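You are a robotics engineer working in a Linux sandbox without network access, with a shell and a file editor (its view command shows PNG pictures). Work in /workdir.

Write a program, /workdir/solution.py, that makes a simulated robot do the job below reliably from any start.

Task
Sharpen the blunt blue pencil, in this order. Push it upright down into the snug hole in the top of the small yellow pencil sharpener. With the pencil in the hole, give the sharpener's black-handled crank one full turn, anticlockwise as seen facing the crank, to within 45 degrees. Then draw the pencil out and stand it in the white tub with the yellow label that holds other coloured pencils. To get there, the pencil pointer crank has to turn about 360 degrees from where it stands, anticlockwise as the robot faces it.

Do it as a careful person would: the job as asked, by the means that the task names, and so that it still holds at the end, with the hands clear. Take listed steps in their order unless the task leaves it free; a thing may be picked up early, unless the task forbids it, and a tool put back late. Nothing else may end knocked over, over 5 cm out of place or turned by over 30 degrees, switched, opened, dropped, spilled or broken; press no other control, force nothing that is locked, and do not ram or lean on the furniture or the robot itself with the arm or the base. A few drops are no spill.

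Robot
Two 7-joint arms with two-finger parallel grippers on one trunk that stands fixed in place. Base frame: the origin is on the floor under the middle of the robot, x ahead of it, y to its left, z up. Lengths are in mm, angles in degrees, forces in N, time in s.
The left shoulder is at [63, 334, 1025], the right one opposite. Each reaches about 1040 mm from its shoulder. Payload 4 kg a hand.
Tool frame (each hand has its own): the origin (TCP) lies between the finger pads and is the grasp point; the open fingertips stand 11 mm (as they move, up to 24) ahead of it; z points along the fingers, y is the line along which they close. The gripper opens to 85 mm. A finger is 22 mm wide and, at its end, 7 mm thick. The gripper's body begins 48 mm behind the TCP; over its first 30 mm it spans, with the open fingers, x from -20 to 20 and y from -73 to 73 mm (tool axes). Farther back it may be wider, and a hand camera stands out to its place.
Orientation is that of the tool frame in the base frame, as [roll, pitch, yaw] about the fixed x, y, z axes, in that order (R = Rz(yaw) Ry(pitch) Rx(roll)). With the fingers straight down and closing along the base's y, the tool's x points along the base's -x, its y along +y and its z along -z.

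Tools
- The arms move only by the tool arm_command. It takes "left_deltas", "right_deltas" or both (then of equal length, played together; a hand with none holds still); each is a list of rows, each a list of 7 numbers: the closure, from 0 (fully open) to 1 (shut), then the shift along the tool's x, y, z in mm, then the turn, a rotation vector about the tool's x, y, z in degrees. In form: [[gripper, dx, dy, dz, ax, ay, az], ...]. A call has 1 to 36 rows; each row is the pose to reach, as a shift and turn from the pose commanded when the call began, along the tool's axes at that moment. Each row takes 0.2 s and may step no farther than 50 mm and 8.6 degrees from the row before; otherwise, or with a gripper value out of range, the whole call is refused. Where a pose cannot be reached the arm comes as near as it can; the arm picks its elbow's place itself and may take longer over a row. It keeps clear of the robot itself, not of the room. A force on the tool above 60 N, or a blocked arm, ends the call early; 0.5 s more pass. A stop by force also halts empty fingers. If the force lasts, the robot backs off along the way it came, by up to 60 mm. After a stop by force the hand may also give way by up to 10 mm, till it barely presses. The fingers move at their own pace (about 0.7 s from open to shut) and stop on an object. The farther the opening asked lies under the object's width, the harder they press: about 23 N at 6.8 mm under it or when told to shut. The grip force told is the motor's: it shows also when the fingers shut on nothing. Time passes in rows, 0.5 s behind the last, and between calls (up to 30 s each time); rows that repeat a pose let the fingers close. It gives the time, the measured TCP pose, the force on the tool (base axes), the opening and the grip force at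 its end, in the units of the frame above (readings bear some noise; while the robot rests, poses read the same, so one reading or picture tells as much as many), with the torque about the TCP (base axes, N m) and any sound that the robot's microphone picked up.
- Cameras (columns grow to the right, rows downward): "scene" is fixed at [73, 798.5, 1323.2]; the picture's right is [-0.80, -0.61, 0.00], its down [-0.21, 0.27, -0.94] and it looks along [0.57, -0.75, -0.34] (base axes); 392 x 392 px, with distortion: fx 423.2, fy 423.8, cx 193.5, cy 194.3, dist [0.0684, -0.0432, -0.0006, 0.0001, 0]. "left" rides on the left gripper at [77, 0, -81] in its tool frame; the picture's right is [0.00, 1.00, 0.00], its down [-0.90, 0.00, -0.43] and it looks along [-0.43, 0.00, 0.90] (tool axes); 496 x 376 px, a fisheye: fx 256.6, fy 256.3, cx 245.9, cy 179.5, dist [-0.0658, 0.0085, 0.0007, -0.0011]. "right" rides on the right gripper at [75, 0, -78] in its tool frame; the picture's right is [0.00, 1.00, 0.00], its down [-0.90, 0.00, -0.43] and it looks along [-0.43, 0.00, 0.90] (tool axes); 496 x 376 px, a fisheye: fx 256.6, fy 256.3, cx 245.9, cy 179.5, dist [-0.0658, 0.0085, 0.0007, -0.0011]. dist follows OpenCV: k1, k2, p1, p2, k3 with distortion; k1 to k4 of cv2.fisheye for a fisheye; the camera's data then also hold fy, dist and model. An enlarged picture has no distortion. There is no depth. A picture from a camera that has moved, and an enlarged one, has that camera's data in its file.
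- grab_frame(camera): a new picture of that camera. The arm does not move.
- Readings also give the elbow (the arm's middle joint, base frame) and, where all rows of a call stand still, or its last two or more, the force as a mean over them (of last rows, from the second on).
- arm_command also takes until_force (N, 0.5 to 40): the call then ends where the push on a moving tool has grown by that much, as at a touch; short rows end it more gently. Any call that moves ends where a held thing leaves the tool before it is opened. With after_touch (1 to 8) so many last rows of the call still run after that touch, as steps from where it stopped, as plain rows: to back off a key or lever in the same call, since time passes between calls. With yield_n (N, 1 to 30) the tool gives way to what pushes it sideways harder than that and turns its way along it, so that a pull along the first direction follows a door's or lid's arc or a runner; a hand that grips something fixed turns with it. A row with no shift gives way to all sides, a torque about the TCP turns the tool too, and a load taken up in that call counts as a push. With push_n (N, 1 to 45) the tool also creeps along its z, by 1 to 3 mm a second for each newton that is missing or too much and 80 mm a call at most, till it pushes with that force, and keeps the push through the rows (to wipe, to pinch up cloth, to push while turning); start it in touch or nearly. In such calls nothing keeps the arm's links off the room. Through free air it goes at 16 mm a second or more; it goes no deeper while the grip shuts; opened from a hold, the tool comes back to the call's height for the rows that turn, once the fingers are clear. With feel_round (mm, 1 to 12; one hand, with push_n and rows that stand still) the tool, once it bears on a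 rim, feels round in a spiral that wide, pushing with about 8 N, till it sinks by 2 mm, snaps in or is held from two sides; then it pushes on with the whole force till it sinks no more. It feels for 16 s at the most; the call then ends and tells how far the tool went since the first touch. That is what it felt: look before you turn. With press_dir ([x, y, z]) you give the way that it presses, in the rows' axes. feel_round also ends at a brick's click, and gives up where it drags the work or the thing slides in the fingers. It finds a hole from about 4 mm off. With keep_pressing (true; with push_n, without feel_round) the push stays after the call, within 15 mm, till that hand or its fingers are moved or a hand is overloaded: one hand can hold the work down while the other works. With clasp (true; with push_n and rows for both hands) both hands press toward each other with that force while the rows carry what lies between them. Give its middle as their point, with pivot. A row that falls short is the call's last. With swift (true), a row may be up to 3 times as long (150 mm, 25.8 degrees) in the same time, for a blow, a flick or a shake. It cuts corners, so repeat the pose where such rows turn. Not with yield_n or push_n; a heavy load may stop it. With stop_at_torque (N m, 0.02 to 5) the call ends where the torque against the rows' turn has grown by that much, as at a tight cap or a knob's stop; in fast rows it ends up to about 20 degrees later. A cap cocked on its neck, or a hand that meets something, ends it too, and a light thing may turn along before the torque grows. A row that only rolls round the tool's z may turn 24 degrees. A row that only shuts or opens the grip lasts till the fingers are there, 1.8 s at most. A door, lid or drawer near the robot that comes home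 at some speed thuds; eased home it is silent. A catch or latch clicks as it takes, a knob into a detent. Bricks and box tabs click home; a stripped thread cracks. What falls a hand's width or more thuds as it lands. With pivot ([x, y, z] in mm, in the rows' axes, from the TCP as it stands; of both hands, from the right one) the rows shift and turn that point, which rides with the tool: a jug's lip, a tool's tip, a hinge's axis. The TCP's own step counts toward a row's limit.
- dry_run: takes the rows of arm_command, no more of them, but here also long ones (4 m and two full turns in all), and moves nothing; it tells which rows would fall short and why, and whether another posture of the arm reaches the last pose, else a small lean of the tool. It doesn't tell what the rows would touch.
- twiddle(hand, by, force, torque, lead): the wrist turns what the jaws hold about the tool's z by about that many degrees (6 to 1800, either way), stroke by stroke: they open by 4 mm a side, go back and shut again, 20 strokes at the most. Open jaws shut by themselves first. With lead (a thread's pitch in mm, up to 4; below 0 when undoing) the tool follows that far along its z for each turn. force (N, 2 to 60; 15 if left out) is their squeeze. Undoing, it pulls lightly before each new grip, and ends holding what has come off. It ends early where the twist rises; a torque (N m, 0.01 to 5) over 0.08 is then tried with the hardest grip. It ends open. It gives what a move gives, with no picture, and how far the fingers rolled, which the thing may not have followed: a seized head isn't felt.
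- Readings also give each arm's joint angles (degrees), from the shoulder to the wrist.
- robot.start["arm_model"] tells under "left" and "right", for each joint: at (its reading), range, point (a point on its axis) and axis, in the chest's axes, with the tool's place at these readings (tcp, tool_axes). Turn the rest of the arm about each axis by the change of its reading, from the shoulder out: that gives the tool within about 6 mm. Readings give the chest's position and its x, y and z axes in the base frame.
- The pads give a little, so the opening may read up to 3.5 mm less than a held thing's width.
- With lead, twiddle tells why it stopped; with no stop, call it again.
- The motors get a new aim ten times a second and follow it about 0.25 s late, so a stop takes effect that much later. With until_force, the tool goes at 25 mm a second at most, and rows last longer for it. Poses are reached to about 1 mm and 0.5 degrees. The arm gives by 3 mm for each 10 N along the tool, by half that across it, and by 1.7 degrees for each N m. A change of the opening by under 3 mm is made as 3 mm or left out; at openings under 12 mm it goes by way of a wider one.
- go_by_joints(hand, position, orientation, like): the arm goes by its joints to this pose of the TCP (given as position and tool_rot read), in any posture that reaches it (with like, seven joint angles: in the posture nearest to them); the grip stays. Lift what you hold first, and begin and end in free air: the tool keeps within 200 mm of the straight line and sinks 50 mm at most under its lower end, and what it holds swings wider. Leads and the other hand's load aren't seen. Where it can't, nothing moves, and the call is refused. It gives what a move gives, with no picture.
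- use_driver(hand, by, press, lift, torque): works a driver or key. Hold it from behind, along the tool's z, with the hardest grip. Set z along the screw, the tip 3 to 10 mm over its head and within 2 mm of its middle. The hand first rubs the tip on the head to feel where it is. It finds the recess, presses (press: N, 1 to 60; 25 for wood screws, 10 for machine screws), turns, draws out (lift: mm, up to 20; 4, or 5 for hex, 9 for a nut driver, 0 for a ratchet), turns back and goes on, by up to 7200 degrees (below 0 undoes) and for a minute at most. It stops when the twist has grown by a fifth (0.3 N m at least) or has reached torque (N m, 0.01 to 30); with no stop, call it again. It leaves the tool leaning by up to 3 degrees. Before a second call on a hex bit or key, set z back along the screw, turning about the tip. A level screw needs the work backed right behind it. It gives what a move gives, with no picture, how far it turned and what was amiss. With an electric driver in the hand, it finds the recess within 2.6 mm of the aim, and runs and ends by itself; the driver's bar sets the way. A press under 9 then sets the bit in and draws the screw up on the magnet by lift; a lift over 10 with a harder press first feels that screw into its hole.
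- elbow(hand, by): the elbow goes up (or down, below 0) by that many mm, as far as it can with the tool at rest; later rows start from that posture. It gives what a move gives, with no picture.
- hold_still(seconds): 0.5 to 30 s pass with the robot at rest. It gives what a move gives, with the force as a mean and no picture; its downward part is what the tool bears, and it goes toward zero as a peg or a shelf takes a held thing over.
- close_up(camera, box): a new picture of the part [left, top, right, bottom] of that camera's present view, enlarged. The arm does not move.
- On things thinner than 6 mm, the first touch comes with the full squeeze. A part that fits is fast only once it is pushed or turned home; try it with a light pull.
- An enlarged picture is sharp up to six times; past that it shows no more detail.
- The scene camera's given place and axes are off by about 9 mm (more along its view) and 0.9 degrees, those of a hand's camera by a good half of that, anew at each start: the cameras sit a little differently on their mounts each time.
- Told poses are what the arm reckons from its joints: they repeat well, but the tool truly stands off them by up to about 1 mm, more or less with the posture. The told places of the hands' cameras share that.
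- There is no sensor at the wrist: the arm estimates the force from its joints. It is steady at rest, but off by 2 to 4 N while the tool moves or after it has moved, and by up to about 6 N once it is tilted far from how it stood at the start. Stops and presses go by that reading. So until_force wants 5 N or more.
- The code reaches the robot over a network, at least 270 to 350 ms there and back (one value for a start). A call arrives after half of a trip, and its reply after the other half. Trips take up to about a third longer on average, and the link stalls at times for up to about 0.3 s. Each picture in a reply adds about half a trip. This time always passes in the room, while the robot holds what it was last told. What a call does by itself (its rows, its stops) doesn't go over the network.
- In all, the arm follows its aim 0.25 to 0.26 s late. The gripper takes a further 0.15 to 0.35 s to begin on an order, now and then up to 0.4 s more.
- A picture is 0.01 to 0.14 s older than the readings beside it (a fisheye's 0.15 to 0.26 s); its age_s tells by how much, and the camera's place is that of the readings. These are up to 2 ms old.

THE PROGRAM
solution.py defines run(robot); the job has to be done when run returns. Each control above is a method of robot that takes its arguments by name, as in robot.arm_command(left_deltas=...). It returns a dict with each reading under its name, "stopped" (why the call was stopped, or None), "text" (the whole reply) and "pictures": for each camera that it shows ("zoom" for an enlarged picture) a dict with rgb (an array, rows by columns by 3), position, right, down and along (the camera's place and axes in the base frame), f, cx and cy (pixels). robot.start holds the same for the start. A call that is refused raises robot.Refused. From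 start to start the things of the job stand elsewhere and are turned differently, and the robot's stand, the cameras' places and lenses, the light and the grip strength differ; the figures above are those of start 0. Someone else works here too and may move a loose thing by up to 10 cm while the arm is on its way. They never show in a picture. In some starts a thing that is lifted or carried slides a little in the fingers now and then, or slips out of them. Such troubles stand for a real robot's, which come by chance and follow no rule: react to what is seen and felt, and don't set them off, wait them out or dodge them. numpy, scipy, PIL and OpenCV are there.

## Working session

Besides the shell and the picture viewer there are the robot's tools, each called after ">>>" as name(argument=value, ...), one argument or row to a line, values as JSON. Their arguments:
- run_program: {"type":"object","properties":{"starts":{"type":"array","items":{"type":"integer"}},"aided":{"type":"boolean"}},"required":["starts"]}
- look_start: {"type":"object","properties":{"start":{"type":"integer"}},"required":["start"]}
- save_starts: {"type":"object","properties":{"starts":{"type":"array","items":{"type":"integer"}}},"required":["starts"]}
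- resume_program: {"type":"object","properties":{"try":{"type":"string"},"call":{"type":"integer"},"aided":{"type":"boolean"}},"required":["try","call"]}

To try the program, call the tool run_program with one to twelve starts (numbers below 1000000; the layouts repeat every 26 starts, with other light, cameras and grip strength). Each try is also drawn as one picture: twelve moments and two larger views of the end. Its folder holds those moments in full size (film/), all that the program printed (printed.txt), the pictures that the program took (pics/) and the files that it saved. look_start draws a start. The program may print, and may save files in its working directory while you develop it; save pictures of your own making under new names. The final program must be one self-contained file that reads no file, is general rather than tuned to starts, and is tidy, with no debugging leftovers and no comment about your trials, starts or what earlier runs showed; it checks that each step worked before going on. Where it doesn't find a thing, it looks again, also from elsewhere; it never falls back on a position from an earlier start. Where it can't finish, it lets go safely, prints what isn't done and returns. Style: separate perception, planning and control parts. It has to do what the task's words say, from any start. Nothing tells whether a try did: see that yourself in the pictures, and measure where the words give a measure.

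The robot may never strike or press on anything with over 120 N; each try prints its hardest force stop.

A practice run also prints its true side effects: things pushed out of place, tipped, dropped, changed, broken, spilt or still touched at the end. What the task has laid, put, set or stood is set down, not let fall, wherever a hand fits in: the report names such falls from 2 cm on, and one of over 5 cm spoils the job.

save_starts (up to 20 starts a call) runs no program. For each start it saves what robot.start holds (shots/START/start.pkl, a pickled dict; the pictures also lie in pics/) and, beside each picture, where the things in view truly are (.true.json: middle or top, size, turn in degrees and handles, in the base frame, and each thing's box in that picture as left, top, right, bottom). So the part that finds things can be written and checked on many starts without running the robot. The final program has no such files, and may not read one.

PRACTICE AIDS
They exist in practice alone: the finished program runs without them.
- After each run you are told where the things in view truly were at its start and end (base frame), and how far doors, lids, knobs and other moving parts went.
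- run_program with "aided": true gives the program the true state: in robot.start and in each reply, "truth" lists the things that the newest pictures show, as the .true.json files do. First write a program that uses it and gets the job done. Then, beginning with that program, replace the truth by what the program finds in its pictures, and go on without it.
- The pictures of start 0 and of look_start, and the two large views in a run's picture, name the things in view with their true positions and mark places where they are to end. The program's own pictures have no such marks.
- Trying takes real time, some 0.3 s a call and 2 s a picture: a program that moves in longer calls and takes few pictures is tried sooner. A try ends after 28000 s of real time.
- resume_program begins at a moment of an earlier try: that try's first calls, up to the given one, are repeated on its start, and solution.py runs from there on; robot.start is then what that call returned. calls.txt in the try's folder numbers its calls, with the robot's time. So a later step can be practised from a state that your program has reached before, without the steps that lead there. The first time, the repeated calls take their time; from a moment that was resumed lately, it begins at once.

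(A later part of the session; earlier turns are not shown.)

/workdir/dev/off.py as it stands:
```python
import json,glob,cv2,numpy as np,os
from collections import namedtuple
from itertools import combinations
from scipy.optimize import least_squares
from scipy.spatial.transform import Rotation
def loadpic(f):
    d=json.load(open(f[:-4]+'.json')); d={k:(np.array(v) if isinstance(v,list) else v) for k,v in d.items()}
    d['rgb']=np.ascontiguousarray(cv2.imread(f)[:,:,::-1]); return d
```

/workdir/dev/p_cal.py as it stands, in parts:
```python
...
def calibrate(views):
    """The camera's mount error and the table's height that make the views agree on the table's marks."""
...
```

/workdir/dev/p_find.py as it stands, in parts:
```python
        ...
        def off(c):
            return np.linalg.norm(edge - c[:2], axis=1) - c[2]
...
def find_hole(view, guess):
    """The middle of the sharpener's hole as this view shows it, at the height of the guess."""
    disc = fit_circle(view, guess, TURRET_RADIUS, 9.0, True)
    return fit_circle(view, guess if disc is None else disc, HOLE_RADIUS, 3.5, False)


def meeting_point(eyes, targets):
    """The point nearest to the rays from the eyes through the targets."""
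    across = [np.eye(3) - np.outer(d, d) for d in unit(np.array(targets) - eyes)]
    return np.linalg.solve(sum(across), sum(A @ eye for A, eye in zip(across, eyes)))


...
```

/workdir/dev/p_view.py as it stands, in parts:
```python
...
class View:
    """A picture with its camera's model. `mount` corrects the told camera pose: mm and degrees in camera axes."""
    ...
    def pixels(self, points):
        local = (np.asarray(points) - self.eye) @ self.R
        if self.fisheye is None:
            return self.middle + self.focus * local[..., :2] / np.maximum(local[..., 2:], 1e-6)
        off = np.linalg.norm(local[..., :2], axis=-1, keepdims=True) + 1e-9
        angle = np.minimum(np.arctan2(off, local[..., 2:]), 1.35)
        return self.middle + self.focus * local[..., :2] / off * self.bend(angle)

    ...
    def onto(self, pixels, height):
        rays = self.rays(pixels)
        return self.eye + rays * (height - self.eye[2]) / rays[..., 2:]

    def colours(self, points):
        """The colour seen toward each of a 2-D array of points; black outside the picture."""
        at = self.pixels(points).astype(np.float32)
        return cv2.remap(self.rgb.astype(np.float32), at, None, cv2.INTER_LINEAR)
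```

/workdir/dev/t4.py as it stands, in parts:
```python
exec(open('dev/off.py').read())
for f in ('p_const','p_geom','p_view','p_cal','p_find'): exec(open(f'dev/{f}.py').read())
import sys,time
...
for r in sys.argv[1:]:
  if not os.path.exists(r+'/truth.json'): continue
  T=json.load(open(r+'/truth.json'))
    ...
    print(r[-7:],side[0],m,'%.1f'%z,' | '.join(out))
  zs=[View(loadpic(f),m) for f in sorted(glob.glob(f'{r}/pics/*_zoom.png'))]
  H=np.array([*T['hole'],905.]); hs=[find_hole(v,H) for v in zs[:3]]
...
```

View /workdir/pics/m.jpg

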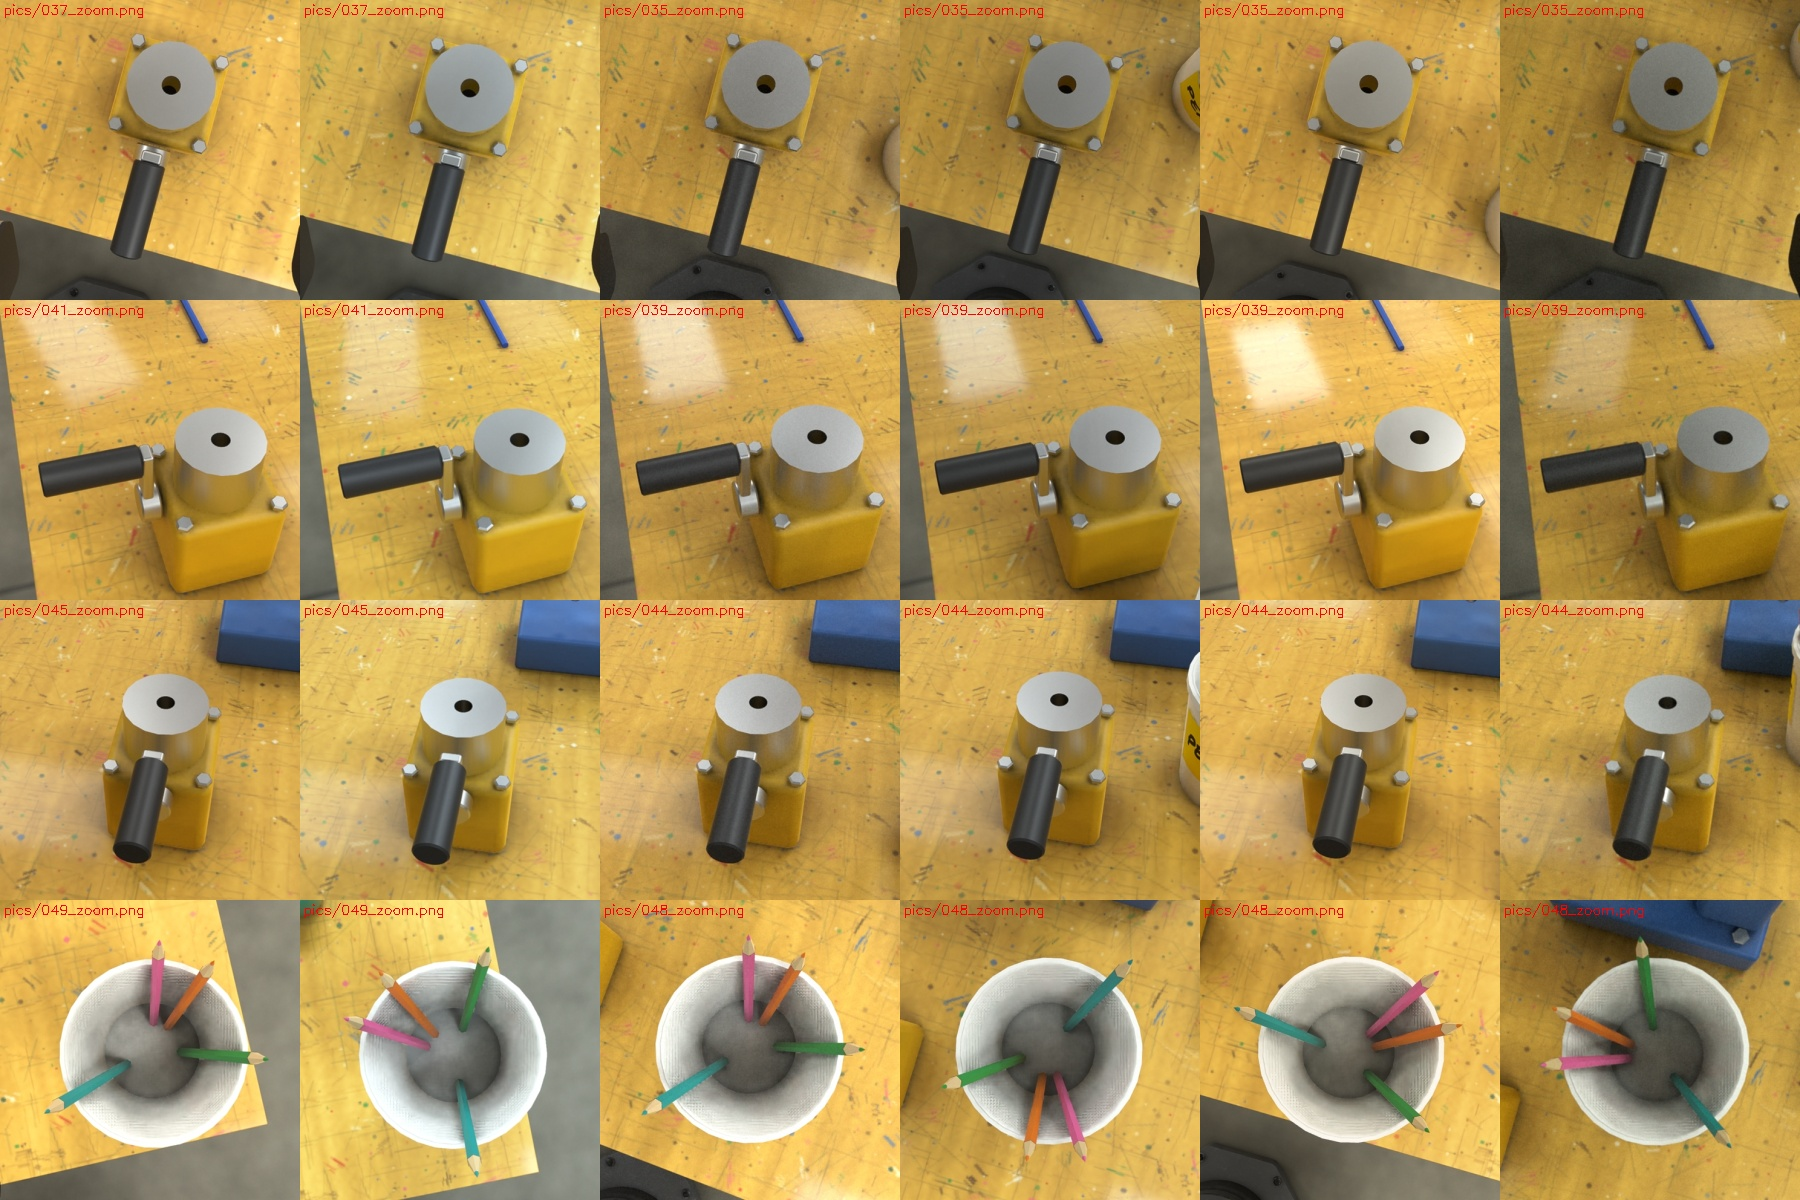

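```bash
cd /workdir; cat > dev/t5.py <<'E'
exec(open('dev/off.py').read())
for f in ('p_const','p_geom','p_view','p_cal','p_find'): exec(open(f'dev/{f}.py').read())
import sys,time
np.set_printoptions(suppress=True,precision=2,linewidth=200)
DBG=lambda *a:None
def marks(view,grid):
    rgb=view.colours(grid); g=np.log(rgb[...,0]+rgb[...,1]+20)
    ok=(rgb[...,0]>90)&(rgb[...,0]-rgb[...,2]>0.15*rgb[...,0])
    ok=cv2.erode(cv2.morphologyEx(ok.astype(np.uint8),cv2.MORPH_CLOSE,np.ones((9,9))),np.ones((31,31)))
    return cv2.GaussianBlur(g,(0,0),0.8)-cv2.GaussianBlur(g,(0,0),3),ok
def patch_pairs(views,z,reach):
    c=np.mean([v.eye for v in views],0)
    x,y=np.meshgrid(np.arange(-350,350.)+c[0]+100,np.arange(-400,400.)+c[1],indexing='ij'); grid=np.dstack([x,y,np.full_like(x,z)])
    M=[marks(v,grid) for v in views]; pairs=[]; h=12
    for i,j in combinations(range(len(views)),2):
        ok=M[i][1]&M[j][1]; ok[:h+reach]=0;ok[-h-reach-1:]=0;ok[:,:h+reach]=0;ok[:,-h-reach-1:]=0
        pts=cv2.goodFeaturesToTrack(M[i][0],400,0.002,12,mask=ok,blockSize=7)
        A,B=[],[]
        for cc,r in ([] if pts is None else pts[:,0].astype(int)):
            s=cv2.matchTemplate(M[j][0][r-h-reach:r+h+reach+1,cc-h-reach:cc+h+reach+1],M[i][0][r-h:r+h+1,cc-h:cc+h+1],cv2.TM_CCOEFF_NORMED)
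            a,b=np.unravel_index(s.argmax(),s.shape)
            if s[a,b]<0.6 or min(a,b)==0 or max(a,b)==2*reach: continue
            da=.5*(s[a-1,b]-s[a+1,b])/(s[a-1,b]+s[a+1,b]-2*s[a,b]); db=.5*(s[a,b-1]-s[a,b+1])/(s[a,b-1]+s[a,b+1]-2*s[a,b])
            A.append(grid[r,cc]); B.append(grid[r,cc]+[a+da-reach,b+db-reach,0])
        if A: pairs.append((i,j,views[i].pixels(np.array(A)),views[j].pixels(np.array(B))))
    return pairs
def fit(pics,pairs,x0,intr=False,poses=0):
    n=len(pics)
    def mk(x):
        out=[]
        for k,p in enumerate(pics):
            p=dict(p)
            if intr: p['f']*=1+x[7]/100;p['fy']*=1+x[7]/100;p['cx']+=x[8];p['cy']+=x[9];p['dist']=p['dist']+[x[10]/100,0,0,0]
            out.append(View(p,x[:6]+(x[11+6*k:17+6*k] if poses else 0)))
        return out
    def gaps(x):
        s=mk(x); return np.vstack([s[j].onto(b,x[6])-s[i].onto(a,x[6]) for i,j,a,b in pairs])[:,:2]
    pri=np.r_[[.03]*3,[.3]*3,0,[.01]*4,np.tile([.3/.4]*3+[.3/.04]*3,n)]
    x=np.r_[x0,np.zeros(4+6*n)]
    x=least_squares(lambda y:np.r_[gaps(y).ravel(),y*pri],x,loss='cauchy',f_scale=.5).x
    return x,np.median(np.linalg.norm(gaps(x),axis=1))
if __name__=='__main__':
 for r in sys.argv[1:]:
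  if not os.path.exists(r+'/truth.json'): continue
  T=json.load(open(r+'/truth.json'))
  fs=sorted(glob.glob(f'{r}/pics/*_right.png'))[1:5]; pics=[loadpic(f) for f in fs]
  m,z=calibrate([View(p) for p in pics])
  pairs=patch_pairs([View(p,m) for p in pics],z,8)
  print(r,[len(p[2]) for p in pairs])
  zp=[loadpic(f) for f in sorted(glob.glob(f'{r}/pics/*_zoom.png'))][:3]
  for intr,poses in((0,0),(1,0),(0,1)):
    x,e=fit(pics,pairs,np.r_[m,z],intr,poses)
    zs=[View(p,x[:6]) for p in zp]
    H=np.array([*T['hole'],905.]); hs=[find_hole(v,H) for v in zs[:3]]
    h=meeting_point(np.array([v.eye for v in zs[:3]]),hs)
    print('  ',x[:11] if intr else x[:7],'res %.2f'%e,'hole',h-H)
E
python3 dev/t5.py runs/008_*
```

```text
runs/008_start16 [354, 344, 334, 289, 339, 365]
   [ -1.66  -3.84   6.5    0.39  -0.42  -0.23 780.03] res 0.40 hole [ 0.98 -2.07 -0.51]
   [ -1.79  -3.76   5.64   0.44  -0.4   -0.23 780.04   0.1   -0.    -0.19   0.27] res 0.39 hole [ 1.13 -2.02 -0.21]Traceback (most recent call last):
  File "/workdir/dev/t5.py", line 55, in <module>
    h=meeting_point(np.array([v.eye for v in zs[:3]]),hs)
  File "<string>", line 96, in meeting_point
TypeError: unsupported operand type(s) for -: 'NoneType' and 'float'
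```

```bash
cd /workdir; ls; ls dev runs; wc -l dev/*.py; cat dev/p_const.py dev/p_geom.py dev/p_view.py dev/p_cal.py
```

```text
dev
pics
runs
shots
solution.py
start0
summ.py
dev:
dbg.py
e1.py
e2.py
e3.py
e4.py
e5.py
head0.py
lib0.py
mont.py
off.py
p_cal.py
p_const.py
p_ctl.py
p_find.py
p_geom.py
p_kin.py
p_view.py
t1.py
t2.py
t3.py
t4.py
t5.py

runs:
003_start0
004_start0
005_start0
006_start0
007_start0
008_start12
008_start16
008_start2
008_start21
008_start23
008_start25
008_start3
008_start7
    2 dev/dbg.py
   18 dev/e1.py
   39 dev/e2.py
   40 dev/e3.py
    9 dev/e4.py
   32 dev/e5.py
    4 dev/head0.py
   57 dev/lib0.py
   11 dev/mont.py
    8 dev/off.py
   41 dev/p_cal.py
   24 dev/p_const.py
  112 dev/p_ctl.py
  207 dev/p_find.py
   54 dev/p_geom.py
   61 dev/p_kin.py
   44 dev/p_view.py
    8 dev/t1.py
    9 dev/t2.py
   16 dev/t3.py
   20 dev/t4.py
   56 dev/t5.py
  872 total
"""Sharpen the blue pencil in the crank sharpener and stand it in the pencil tub.

Lengths are in mm and angles in degrees, in the robot's base frame.
"""
from collections import namedtuple
from itertools import combinations

import cv2
import numpy as np
from scipy.optimize import least_squares
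from scipy.spatial.transform import Rotation

# The things' own sizes.
PENCIL_LENGTH, PENCIL_WIDTH = 170.0, 7.5
TURRET_HEIGHT, TURRET_RADIUS, HOLE_RADIUS, HOLE_DEPTH = 125.0, 30.0, 6.3, 40.0
CRANK_RADIUS, AXLE_UNDER_TOP = 45.0, 50.0
HANDLE_WIDTH, HANDLE_SPAN = 22.0, (62.0, 118.0)    # the span is counted from the turret's axis
TUB_HEIGHT, TUB_RADIUS, TUB_FLOOR = 115.0, 56.0, 4.0

# The hand.
MAX_ROWS, FULL_OPENING = 36, 85.0
FINGERTIP = 24.0                                   # ahead of the TCP, with the fingers nearly shut


# ---------------------------------------------------------------- geometry

UP = np.array([0.0, 0.0, 1.0])
Pose = namedtuple("Pose", "p R")


def unit(v):
    v = np.asarray(v, float)
    return v / np.linalg.norm(v, axis=-1, keepdims=True)


def turn(axis, degrees):
    return Rotation.from_rotvec(unit(axis) * np.radians(degrees)).as_matrix()


def turn_between(a, b):
    """The smallest rotation that takes direction a to direction b."""
    return Rotation.align_vectors([b], [a])[0].as_matrix()


def angle_of(R):
    return np.degrees(Rotation.from_matrix(R).magnitude())


def level(heading):
    return np.array([np.cos(np.radians(heading)), np.sin(np.radians(heading)), 0.0])


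def heading_of(v):
    return np.degrees(np.arctan2(v[1], v[0]))


def wrap(degrees):
    return (degrees + 180.0) % 360.0 - 180.0


def hand_axes(heading, tilt, roll=0.0):
    """Tool axes with the fingers tilted from straight down toward a heading; at roll 0 the camera is on top."""
    return turn(UP, heading) @ turn([0, 1, 0], -tilt) @ np.diag([1.0, -1.0, -1.0]) @ turn(UP, roll)


def shifted(pose, by):
    return Pose(pose.p + by, pose.R)


def swung(pose, R, about):
    return Pose(about + R @ (pose.p - about), R @ pose.R)


def between(a, b, t):
    spin = Rotation.from_matrix(a.R.T @ b.R).as_rotvec()
    return Pose(a.p + t * (b.p - a.p), a.R @ Rotation.from_rotvec(t * spin).as_matrix())


# ---------------------------------------------------------------- perception

class View:
    """A picture with its camera's model. `mount` corrects the told camera pose: mm and degrees in camera axes."""

    def __init__(self, picture, mount=np.zeros(6)):
        self.picture = picture
        self.rgb = picture["rgb"]
        told = np.column_stack([picture["right"], picture["down"], picture["along"]])
        self.R = told @ Rotation.from_rotvec(mount[3:], degrees=True).as_matrix()
        self.eye = picture["position"] + told @ mount[:3]
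        self.focus = np.array([picture["f"], picture.get("fy", picture["f"])])
        self.middle = np.array([picture["cx"], picture["cy"]])
        self.fisheye = picture["dist"] if picture.get("model") == "fisheye" else None

    def bend(self, angle):
        return angle * np.polyval([*self.fisheye[::-1], 1.0], angle ** 2)

    def pixels(self, points):
        local = (np.asarray(points) - self.eye) @ self.R
        if self.fisheye is None:
            return self.middle + self.focus * local[..., :2] / np.maximum(local[..., 2:], 1e-6)
        off = np.linalg.norm(local[..., :2], axis=-1, keepdims=True) + 1e-9
        angle = np.minimum(np.arctan2(off, local[..., 2:]), 1.35)
        return self.middle + self.focus * local[..., :2] / off * self.bend(angle)

    def rays(self, pixels):
        flat = (np.asarray(pixels) - self.middle) / self.focus
        if self.fisheye is not None:
            off = np.linalg.norm(flat, axis=-1, keepdims=True) + 1e-9
            angles = np.linspace(0, 1.35, 1000)
            flat = flat / off * np.tan(np.interp(off, self.bend(angles), angles))
        return unit(np.concatenate([flat, np.ones_like(flat[..., :1])], axis=-1) @ self.R.T)

    def onto(self, pixels, height):
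        rays = self.rays(pixels)
        return self.eye + rays * (height - self.eye[2]) / rays[..., 2:]

    def colours(self, points):
        """The colour seen toward each of a 2-D array of points; black outside the picture."""
        at = self.pixels(points).astype(np.float32)
        return cv2.remap(self.rgb.astype(np.float32), at, None, cv2.INTER_LINEAR)


def matched_spots(views):
    """For each pair of views, the pixels in both that show the same spots."""
    sift = cv2.SIFT_create(contrastThreshold=0.01, enable_precise_upscale=True)
    found = []
    for view in views:
        grey = cv2.cvtColor(view.rgb, cv2.COLOR_RGB2GRAY)
        bright = cv2.erode((cv2.blur(grey, (5, 5)) > 70).astype(np.uint8), np.ones((7, 7)))
        found.append(sift.detectAndCompute(grey, bright))
    pairs = []
    for i, j in combinations(range(len(views)), 2):
        (keys_i, looks_i), (keys_j, looks_j) = found[i], found[j]
        if min(len(keys_i), len(keys_j)) < 2:
            continue
        good = [a for a, b in cv2.BFMatcher().knnMatch(looks_i, looks_j, k=2) if a.distance < 0.85 * b.distance]
        if good:
            pairs.append((i, j, np.array([keys_i[m.queryIdx].pt for m in good]),
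                          np.array([keys_j[m.trainIdx].pt for m in good])))
    return pairs


def calibrate(views):
    """The camera's mount error and the table's height that make the views agree on the table's marks."""
    pairs = matched_spots(views)

    def gaps(x):
        seen = [View(view.picture, x[:6]) for view in views]
        return np.vstack([seen[j].pixels(seen[i].onto(a, x[6])) - b for i, j, a, b in pairs])

    def size(x):
        return np.linalg.norm(gaps(x), axis=1)

    guesses = [np.r_[np.zeros(6), z] for z in np.arange(500.0, views[0].eye[2] - 150, 4.0)]
    x = max(guesses, key=lambda guess: np.exp(-(size(guess) / 10) ** 2).sum())
    for limit in (20.0, 6.0, 2.5, 1.5):
        keep = size(x) < limit
        x = least_squares(lambda y: np.r_[gaps(y)[keep].ravel(), y[:3] / 10, y[3:6]], x,
                          loss="soft_l1", f_scale=limit / 4).x
    DBG('cal',x.round(2),keep.sum(),len(keep),np.median(size(x)[keep]).round(2),[len(p[2]) for p in pairs])
    return x[:6], x[6]
```

```bash
cd /workdir; cat dev/p_find.py
```

```text
Rod = namedtuple("Rod", "a b")
Sighting = namedtuple("Sighting", "eye a b")
Crank = namedtuple("Crank", "hub axis angle")      # the axis points at whoever faces the crank
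Tub = namedtuple("Tub", "floor taken")             # the floor's middle; the headings in which pencils lean


def is_blue(rgb):
    return rgb[..., 2] - rgb[..., :2].max(axis=-1) > 0.14 * rgb[..., 2] + 4


def is_black(rgb):
    return (rgb[..., 0] < 125) & (rgb[..., 0] - rgb[..., 2] < 12 + 0.2 * rgb[..., 0]) & (rgb.max(axis=-1) > 0)


def is_pale(rgb):
    return (rgb.min(axis=-1) > 0.66 * rgb.max(axis=-1)) & (rgb.max(axis=-1) > 50)


def plane_grid(view, height, pitch):
    """Points on a level plane around the spot under the camera."""
    reach = min(1.3 * (view.eye[2] - height), 520.0)
    x, y = np.meshgrid(*[np.arange(-reach, reach, pitch) + view.eye[k] for k in (0, 1)], indexing="ij")
    return np.dstack([x, y, np.full_like(x, height)])


def polar_grid(centre, radii, count):
    spokes = np.array([level(h) for h in np.arange(count) * 360 / count])
    return centre + spokes[:, None] * np.asarray(radii)[None, :, None]


def rim_votes(image, radius, step):
    """For each pixel, how much of a circle around it is brighter inside than outside: from -1 to 1."""
    slope_x, slope_y = np.gradient(np.log(cv2.GaussianBlur(image, (0, 0), 1.0) + 30))
    votes = np.zeros_like(image)
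    for heading in np.arange(0, 360, 10):
        x, y, _ = level(heading)
        fall = np.clip(-(slope_x * x + slope_y * y) / step, -1, 1) - np.clip(abs(slope_x * y - slope_y * x) / step - 1, 0, 1) / 2
        votes += np.roll(fall, (-round(radius * x), -round(radius * y)), axis=(0, 1))
    return votes / 36


def share_within(mask, radius):
    size = 2 * int(radius) + 1
    disc = cv2.getStructuringElement(cv2.MORPH_ELLIPSE, (size, size)).astype(np.float32)
    return cv2.filter2D(mask.astype(np.float32), -1, disc / disc.sum())


def best_spot(grid, score):
    at = np.unravel_index(np.argmax(score), score.shape)
    return score[at], grid[at]


def spot_turret(view, table):
    """The best match for a pale disc with a dark hole, at the height of the sharpener's top."""
    grid = plane_grid(view, table + TURRET_HEIGHT, 1.0)
    rgb = view.colours(grid)
    hole, disc = -rim_votes(rgb[..., 2], HOLE_RADIUS, 0.1), rim_votes(rgb[..., 2], TURRET_RADIUS, 0.04)
    near = np.ones((5, 5))
    return best_spot(grid, np.maximum(hole, 0) * cv2.dilate(disc, near) * share_within(is_pale(rgb), 20))


def spot_tub(view, table):
    """The best match for a white rim around a pale inside, at the height of the tub's mouth."""
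    grid = plane_grid(view, table + TUB_HEIGHT, 2.0)
    rgb = view.colours(grid)
    return best_spot(grid, rim_votes(rgb[..., 2], TUB_RADIUS / 2, 0.05) * share_within(is_pale(rgb), TUB_RADIUS / 2 - 2))


def fit_circle(view, centre, radius, slack, bright_inside):
    """The centre of a level circular edge near the guess, at the guess's height; None if there is no such edge."""
    for reach in (slack, radius / 8 + 0.5):
        radii = np.linspace(radius - reach, radius + reach, 61)
        grid = polar_grid(centre, radii, 90)
        blue = cv2.GaussianBlur(view.colours(grid)[..., 2], (0, 0), sigmaX=1.5, sigmaY=0.1)
        fall = np.gradient(blue, axis=1) * (-1 if bright_inside else 1)
        edge = grid[np.arange(90), np.argmax(fall, axis=1), :2]

        def off(c):
            return np.linalg.norm(edge - c[:2], axis=1) - c[2]
        fit = least_squares(lambda c: np.r_[off(c), c[2] - radius], [*centre[:2], radius], loss="soft_l1", f_scale=0.3).x
        fit = least_squares(off, fit, loss="cauchy", f_scale=0.1 + radius / 100).x
        centre = np.array([fit[0], fit[1], centre[2]])
    on_circle = np.mean(np.abs(off(fit)) < 0.25 + radius / 50)
    DBG('circle', centre.round(2), fit[2].round(2), on_circle.round(2))
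    return centre if on_circle > 0.55 and abs(fit[2] / radius - 1) < 0.12 else None


def find_hole(view, guess):
    """The middle of the sharpener's hole as this view shows it, at the height of the guess."""
    disc = fit_circle(view, guess, TURRET_RADIUS, 9.0, True)
    return fit_circle(view, guess if disc is None else disc, HOLE_RADIUS, 3.5, False)


def meeting_point(eyes, targets):
    """The point nearest to the rays from the eyes through the targets."""
    across = [np.eye(3) - np.outer(d, d) for d in unit(np.array(targets) - eyes)]
    return np.linalg.solve(sum(across), sum(A @ eye for A, eye in zip(across, eyes)))


def sight_rod(view, guess, width, belongs, slack):
    """Finds a rod within `slack` of the guess. Gives the ends of its middle line, at about the guess's distance."""
    along = unit(guess.b - guess.a)
    across = unit(np.cross(along, guess.a - view.eye))
    s, t = np.arange(0, np.linalg.norm(guess.b - guess.a), 0.5), np.arange(-slack - width, slack + width, 0.1)
    mask = belongs(view.colours(guess.a + s[:, None, None] * along + t[None, :, None] * across))
    mask = cv2.morphologyEx(mask.astype(np.uint8), cv2.MORPH_CLOSE, np.ones((1, 11)))
    flips = np.diff(np.pad(mask.astype(int), ((0, 0), (1, 1))), axis=1)
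    (row, first), (_, last) = np.nonzero(flips == 1), np.nonzero(flips == -1)
    fits = np.abs((last - first) * 0.1 / width - 1) < 0.3
    x, y = s[row[fits]], (t[first[fits]] + t[last[fits] - 1]) / 2
    if len(x) < 40:
        return None
    picks = np.linspace(0, len(x) - 1, 24).astype(int)
    lines = [np.polyfit(x[[i, j]], y[[i, j]], 1) for i, j in combinations(picks, 2) if x[j] - x[i] > 8]
    for _ in range(2):
        line = max(lines, key=lambda c: np.sum(np.abs(np.polyval(c, x) - y) < 0.45), default=[0, np.inf])
        good = np.abs(np.polyval(line, x) - y) < 0.45
        if good.sum() < 40:
            return None
        lines = [np.polyfit(x[good], y[good], 1)]
    line = lines[0]
    on_line = mask[np.arange(len(s)), np.clip(np.searchsorted(t, np.polyval(line, s)), 0, len(t) - 1)] > 0
    seen = s[on_line & (s > x[good].min() - 4) & (s < x[good].max() + 4)]
    DBG('rod', good.sum(), len(x), line.round(3), seen.min(), seen.max(), np.median((last-first)[fits][good])*.1)
    return Sighting(view.eye, *[guess.a + e * along + np.polyval(line, e) * across for e in (seen.min(), seen.max())])


def rod_from(sightings, width):
    """The rod that sightings from different sides agree on; each end is the farthest out that one of them saw."""
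    normals = np.array([unit(np.cross(s.a - s.eye, s.b - s.eye)) for s in sightings])
    along = np.linalg.svd(normals)[2][-1]
    along *= np.sign(along @ (sightings[0].b - sightings[0].a))
    base = np.linalg.lstsq(np.vstack([normals, along]), [n @ s.eye for n, s in zip(normals, sightings)]
                           + [along @ sightings[0].a], rcond=None)[0]

    def station(eye, point, inward):
        ray = unit(point - eye)
        end_face = width / 2 * abs(ray @ along) / np.linalg.norm(np.cross(ray, along))
        return (meeting_point(np.array([base, eye]), [base + along, point]) - base) @ along + inward * end_face
    return Rod(base + along * min(station(s.eye, s.a, 1) for s in sightings),
               base + along * max(station(s.eye, s.b, -1) for s in sightings))


def handle_point(crank, angle, out=np.mean(HANDLE_SPAN)):
    """The point of the handle's axis that lies `out` from the turret's axis, at a crank angle counted from the top."""
    return crank.hub + out * crank.axis + CRANK_RADIUS * turn(crank.axis, angle) @ UP


def find_crank(views, hole):
    """The crank's axis and angle, from views of its black handle from different sides."""
    hub = hole - AXLE_UNDER_TOP * UP
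    guesses = [Crank(hub, -level(heading), angle) for heading in range(-60, 61, 3) for angle in range(-180, 180, 6)]
    outs = np.linspace(HANDLE_SPAN[0] + 6, HANDLE_SPAN[1] - 6, 6)
    axes = np.array([crank.axis for crank in guesses])[:, None]
    cores = np.array([handle_point(crank, crank.angle, 0) for crank in guesses])[:, None] + outs[:, None] * axes
    score = 0
    for view in views:
        across = unit(np.cross(axes, cores - view.eye))
        for offset, weight in ((-16, -1), (-8, 1), (0, 1), (8, 1), (16, -1)):
            score = score + weight * is_black(view.colours(cores + offset * across)).mean(axis=1)
    rough = guesses[np.argmax(score)]
    DBG('crank rough', rough, score.max())
    guess = Rod(*[handle_point(rough, rough.angle, out) for out in HANDLE_SPAN])
    sightings = [s for s in (sight_rod(view, guess, HANDLE_WIDTH, is_black, 10.0) for view in views) if s]
    normals = [unit(np.cross(s.a - s.eye, s.b - s.eye)) for s in sightings]
    if not any(abs(m @ n) < 0.9 for m, n in combinations(normals, 2)):
        return None

    def misfit(x):
        crank = Crank(hub + x[2] * UP, -level(x[0]), x[1])
        return [n @ (handle_point(crank, x[1], out) - s.eye) for n, s in zip(normals, sightings)
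                for out in HANDLE_SPAN] + [x[2] / 3]
    fit = least_squares(misfit, [heading_of(-rough.axis), rough.angle, 0.0])
    DBG('crank', fit.x.round(2), fit.fun.round(2))
    return Crank(hub + fit.x[2] * UP, -level(fit.x[0]), fit.x[1]) if np.abs(fit.fun).max() < 2.5 else None


def find_lying_pencil(view, table):
    """The longest thin blue streak on the table, which may be only a part of the pencil; None if there is none."""
    grid = plane_grid(view, table + PENCIL_WIDTH / 2, 1.0)
    count, labels, stats, _ = cv2.connectedComponentsWithStats(is_blue(view.colours(grid)).astype(np.uint8))
    rods = []
    for k in np.flatnonzero(stats[1:, cv2.CC_STAT_AREA] > 120) + 1:
        points = grid[labels == k]
        middle = points.mean(axis=0)
        along, across, _ = np.linalg.svd(points - middle, full_matrices=False)[2]
        low, high = np.percentile((points - middle) @ along, [0.3, 99.7])
        if 45 < high - low < 1.25 * PENCIL_LENGTH and np.std((points - middle) @ across) < 3.6:
            rods.append(Rod(middle + low * along, middle + high * along))
    return max(rods, key=length_of, default=None)


def length_of(rod):
    return np.linalg.norm(rod.b - rod.a)


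def leaning_pencils(view, mouth, belongs):
    """The headings, seen from right above the tub, along which something of that colour lies inside its rim."""
    rgb = view.colours(polar_grid(mouth, np.arange(30.0, TUB_RADIUS - 6), 120))
    return 3.0 * np.flatnonzero(belongs(rgb).mean(axis=1) > 0.35)


def is_coloured(rgb):
    shares = rgb / (rgb.sum(axis=-1, keepdims=True) + 30)
    return np.linalg.norm(shares - np.median(shares, axis=(0, 1)), axis=-1) > 0.1
```

```bash
cd /workdir; cat dev/p_kin.py dev/p_ctl.py dev/e5.py dev/off.py dev/dbg.py dev/t4.py
```

```text
class Kinematics:
    """One arm's joint model, to tell which poses it reaches and in what posture."""

    def __init__(self, start, side):
        model = start["arm_model"][side]
        origin, axes = np.array(start["chest position"]), np.array(start["chest axes"])
        self.at = np.array(model["at"])
        self.axes = unit(np.array(model["axis"]) @ axes)
        self.points = origin + np.array(model["point"]) @ axes
        self.low, self.high = np.array(model["range"]).T
        self.tool = Pose(origin + np.array(model["tcp"]) @ axes,
                         Rotation.from_matrix((np.array(model["tool_axes"]) @ axes).T).as_matrix())
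        self.shoulder = self.points[1]
        self.wrist_to_tcp = np.linalg.norm(self.tool.p - self.points[5])
        self.span = np.linalg.norm(self.points[3] - self.shoulder) + np.linalg.norm(self.points[5] - self.points[3])

    def forward(self, joints):
        """The tool's pose and its Jacobian (mm and radians per radian)."""
        steps = Rotation.from_rotvec(self.axes * np.radians(joints - self.at)[:, None]).as_matrix()
        R, t, axes, points = np.eye(3), np.zeros(3), [], []
        for step, axis, point in zip(steps, self.axes, self.points):
            axes.append(R @ axis)
            points.append(R @ point + t)
            R, t = R @ step, t + R @ (point - step @ point)
        pose = Pose(R @ self.tool.p + t, R @ self.tool.R)
        return pose, np.hstack([np.cross(axes, pose.p - np.array(points)), axes]).T

    def spare_reach(self, pose):
        return self.span - np.linalg.norm(pose.p - self.wrist_to_tcp * pose.R[:, 2] - self.shoulder)

    def solve(self, pose, seed):
        """Joint angles for the pose, near the seed and with the elbow up; None if there are none."""
        joints, scale = np.array(seed, float), np.repeat([1 / 300, 1.0], 3)
        for k in range(60):
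            now, jacobian = self.forward(joints)
            error = scale * np.r_[pose.p - now.p, Rotation.from_matrix(pose.R @ now.R.T).as_rotvec()]
            if k > 8 and np.linalg.norm(error) < 0.004:
                return joints
            J = jacobian * scale[:, None]
            inverse = J.T @ np.linalg.inv(J @ J.T + 0.002 * np.eye(6))
            wish = np.zeros(7)
            wish[2] = -0.4 * np.radians(joints[2]) * (k < 25)
            step = np.degrees(inverse @ (error - J @ wish) + wish)
            joints = np.clip(joints + step / max(1.0, np.abs(step).max() / 25), self.low + 4, self.high - 4)
        return None

    def posture(self, pose, now):
        """The posture for a pose that keeps off the joints' ends and asks the least motion."""
        if self.spare_reach(pose) < 0:
            return None
        bearing = heading_of(pose.p - self.wrist_to_tcp * pose.R[:, 2] - self.shoulder)
        first = self.at[0] + np.sign(self.axes[0][2]) * wrap(bearing - heading_of(self.points[5] - self.shoulder))
        seeds = [now] + [[first, 40, 0, 80, 0, pitch, roll] for pitch in (60, -60) for roll in (-120, 0, 120)]
        found = [q for q in (self.solve(pose, seed) for seed in seeds) if q is not None]

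        def cost(q):
            cramped = np.maximum(0, 50 - np.minimum(q - self.low, self.high - q))[[4, 6]].sum()
            return np.abs(q - now).sum() + 8 * cramped + 4 * abs(q[2]) + 10 * max(0, -q[1])
        return min(found, key=cost, default=None)


# ---------------------------------------------------------------- control

class Trouble(Exception):
    """A step did not work."""


class Arm:
    """Motion, grip and camera of one hand."""

    def __init__(self, robot, side):
        self.robot, self.side = robot, side
        self.outward = 1.0 if side == "left" else -1.0
        self.model = Kinematics(robot.start, side)
        self.reading = robot.start
        self.aim = self.pose
        self.closure = 0.0
        self.mount = np.zeros(6)
        self.lens = robot.start["pictures"][side]
        told = View(self.lens)
        self.camera = Pose(self.aim.R.T @ (told.eye - self.aim.p), self.aim.R.T @ told.R)

    @property
    def pose(self):
        R = Rotation.from_euler("xyz", self.reading[self.side + "_tool_rot"], degrees=True).as_matrix()
        return Pose(np.array(self.reading[self.side + "_position"], float), R)

    @property
    def width(self):
        return self.reading[self.side + "_width"]

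    @property
    def joints(self):
        return np.array(self.reading[self.side + "_joint angles"], float)

    def rows(self, poses):
        rows = []
        for pose in poses:
            spin = Rotation.from_matrix(self.aim.R.T @ pose.R).as_rotvec(degrees=True)
            rows.append([float(x) for x in (self.closure, *(self.aim.R.T @ (pose.p - self.aim.p)), *spin)])
        return {self.side + "_deltas": rows}

    def rest(self):
        self.reading = self.robot.hold_still(seconds=0.5)

    def follow(self, poses, slack=4.0, **options):
        """Plays the poses as rows. True if the hand got to the last one."""
        for first in range(0, len(poses), MAX_ROWS):
            part = poses[first:first + MAX_ROWS]
            self.reading = self.robot.arm_command(**self.rows(part), **options)
            self.aim = part[-1]
            if self.reading["stopped"] or "short" in self.reading["text"]:
                self.rest()
                self.aim = self.pose
                return False
        return True

    def can_follow(self, poses):
        return "fall short" not in self.robot.dry_run(**self.rows(poses))["text"]

    def move(self, *poses, pace=35.0):
        if not self.follow(eased([self.aim, *poses], pace)):
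            raise Trouble(f"the {self.side} hand was stopped on its way")

    def travel(self, goal, pace=35.0):
        """A long move through free air, turning the hand the way round that its joints allow."""
        now = self.joints
        posture = self.model.posture(goal, now)
        if posture is None:
            raise Trouble(f"the {self.side} hand cannot reach a pose")
        by_joints = [Pose(between(self.aim, goal, t).p, self.model.forward(now + t * (posture - now))[0].R)
                     for t in np.linspace(0, 1, 13)[1:-1]] + [goal]
        if self.can_follow(by_joints):
            return self.move(*by_joints, pace=pace)
        print("JOINTS", self.side)
        self.reading = self.robot.go_by_joints(
            hand=self.side, position=goal.p.tolist(), like=posture.tolist(),
            orientation=Rotation.from_matrix(goal.R).as_euler("xyz", degrees=True).tolist())
        self.rest()
        self.aim = self.pose

    def look(self):
        return View(self.robot.grab_frame(camera=self.side)["pictures"][self.side], self.mount)

    def look_closely(self, target, radius):
        """An enlarged view of what lies within the radius of the target."""
        pose = self.pose
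        axes = dict(zip(("right", "down", "along"), (pose.R @ self.camera.R).T))
        view = View({**self.lens, **axes, "position": pose.p + pose.R @ self.camera.p}, self.mount)
        half = np.clip(view.focus[0] * radius / np.linalg.norm(target - view.eye), 36, 150)
        middle = np.clip(view.pixels(target), half, np.array(view.rgb.shape[1::-1]) - 1 - half)
        box = [int(round(x)) for x in (*(middle - half), *(middle + half))]
        return View(self.robot.close_up(camera=self.side, box=box)["pictures"]["zoom"], self.mount)

    def open_to(self, width):
        self.closure = 1.0 - width / FULL_OPENING
        self.follow([self.aim])


def eased(poses, pace):
    """Rows along the poses that start and end gently, at most `pace` mm apart."""
    lengths = [max(np.linalg.norm(b.p - a.p) / pace, angle_of(a.R.T @ b.R) / 8.0, 1e-6)
               for a, b in zip(poses, poses[1:])]
    marks = np.r_[0, np.cumsum(lengths)]
    count = int(np.ceil(marks[-1])) + 3
    speed = np.minimum(np.minimum(np.arange(1, count + 1), np.arange(count, 0, -1)), 4)
    rows = []
    for s in np.cumsum(speed) / speed.sum() * marks[-1]:
        k = min(np.searchsorted(marks, s), len(lengths)) - 1
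        rows.append(between(poses[k], poses[k + 1], (s - marks[k]) / lengths[k]))
    return rows + [poses[-1]]


def view_pose(arm, target, heading, elevation, distance):
    R = hand_axes(heading, 90 - elevation + 25.5)
    return Pose(target - distance * R @ arm.camera.R[:, 2] - R @ arm.camera.p, R)
def run(robot):
    import json
    truth={}
    class W:
        start=robot.start
        def __getattr__(s,n):
            def f(**k):
                r=getattr(robot,n)(**k)
                for t in r.get('truth',[]):
                    if t['name'] in('pencil tub','table pencils'): truth['tub']=(t.get('centre') or t['top'])[:2]
                    if t['name']=='pencil pointer hole': truth['hole']=t['top'][:2]
                    if t['name']=='blunt pencil' and t['centre'][0]<880: truth['pencil']=t['centre'][:2]
                return r
            return f
    w=W()
    for side in ('left','right'):
        a=Arm(w,side); s=a.outward; vs=[]
        for (x,y,z),h,t,r in [((540,260,1080),0,0,180),((580,240,1080),0,15,90),((620,340,1040),-45,45,0),((620,220,1060),0,25,0)]:
            g=Pose(np.array([x,s*y,z],float),hand_axes(s*h,t,s*r))
            a.travel(g); vs.append(a.look())
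        a.mount,z=calibrate(vs)
        print(a.joints, a.reading[side+'_elbow'])
        a.reading=robot.elbow(hand=side,by=200); print(a.joints, a.reading[side+'_elbow'], a.pose.p-a.aim.p)
    H=np.array([*truth['hole'],905.])
    for h,e,d in [(15,88,260),(75,48,350),(10,48,350)]:
        a.travel(view_pose(a,H-[40,0,0],h,e,d)); print(a.joints); a.look_closely(H-[45,0,0],90)
    T=np.array([*truth['tub'],895.])
    a.travel(view_pose(a,T,heading_of(T-a.model.shoulder),90,270)); a.look_closely(T,85)
    json.dump(truth,open('truth.json','w'))
import json,glob,cv2,numpy as np,os
from collections import namedtuple
from itertools import combinations
from scipy.optimize import least_squares
from scipy.spatial.transform import Rotation
def loadpic(f):
    d=json.load(open(f[:-4]+'.json')); d={k:(np.array(v) if isinstance(v,list) else v) for k,v in d.items()}
    d['rgb']=np.ascontiguousarray(cv2.imread(f)[:,:,::-1]); return d
def DBG(*a):
    with np.printoptions(suppress=True, precision=2, linewidth=200): print('  ',*a)
exec(open('dev/off.py').read())
for f in ('p_const','p_geom','p_view','p_cal','p_find'): exec(open(f'dev/{f}.py').read())
import sys,time
np.set_printoptions(suppress=True,precision=1,linewidth=200)
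DBG=lambda *a:None
for r in sys.argv[1:]:
  if not os.path.exists(r+'/truth.json'): continue
  T=json.load(open(r+'/truth.json'))
  for side in ('left','right'):
    fs=sorted(glob.glob(f'{r}/pics/*_{side}.png'))[1:5]
    m,z=calibrate([View(loadpic(f)) for f in fs]); out=[]
    for f in fs:
        v=View(loadpic(f),m); a,pa=spot_turret(v,z); b,pb=spot_tub(v,z); p=find_lying_pencil(v,z)
        out.append('%.2f%s %.2f%s %s'%(a,'+' if np.linalg.norm(pa[:2]-T['hole'])<5 else '-',b,'+' if np.linalg.norm(pb[:2]-T['tub'])<8 else '-','none' if p is None else '%d/%.0f'%(length_of(p),abs((p.a+p.b)[0]/2-T['pencil'][0]))))
    print(r[-7:],side[0],m,'%.1f'%z,' | '.join(out))
  zs=[View(loadpic(f),m) for f in sorted(glob.glob(f'{r}/pics/*_zoom.png'))]
  H=np.array([*T['hole'],905.]); hs=[find_hole(v,H) for v in zs[:3]]
  h=meeting_point(np.array([v.eye for v in zs[:3]]),hs); c=find_crank(zs[:3],h)
  t=fit_circle(zs[3],np.array([*T['tub'],895.]),57.5,8,True)
  print('      hole',h-H,'crank',c and (round(heading_of(-c.axis),1),round(c.angle,1)),'tub',t is not None and (t[:2]-T['tub'],leaning_pencils(zs[3],t,is_coloured)))
```

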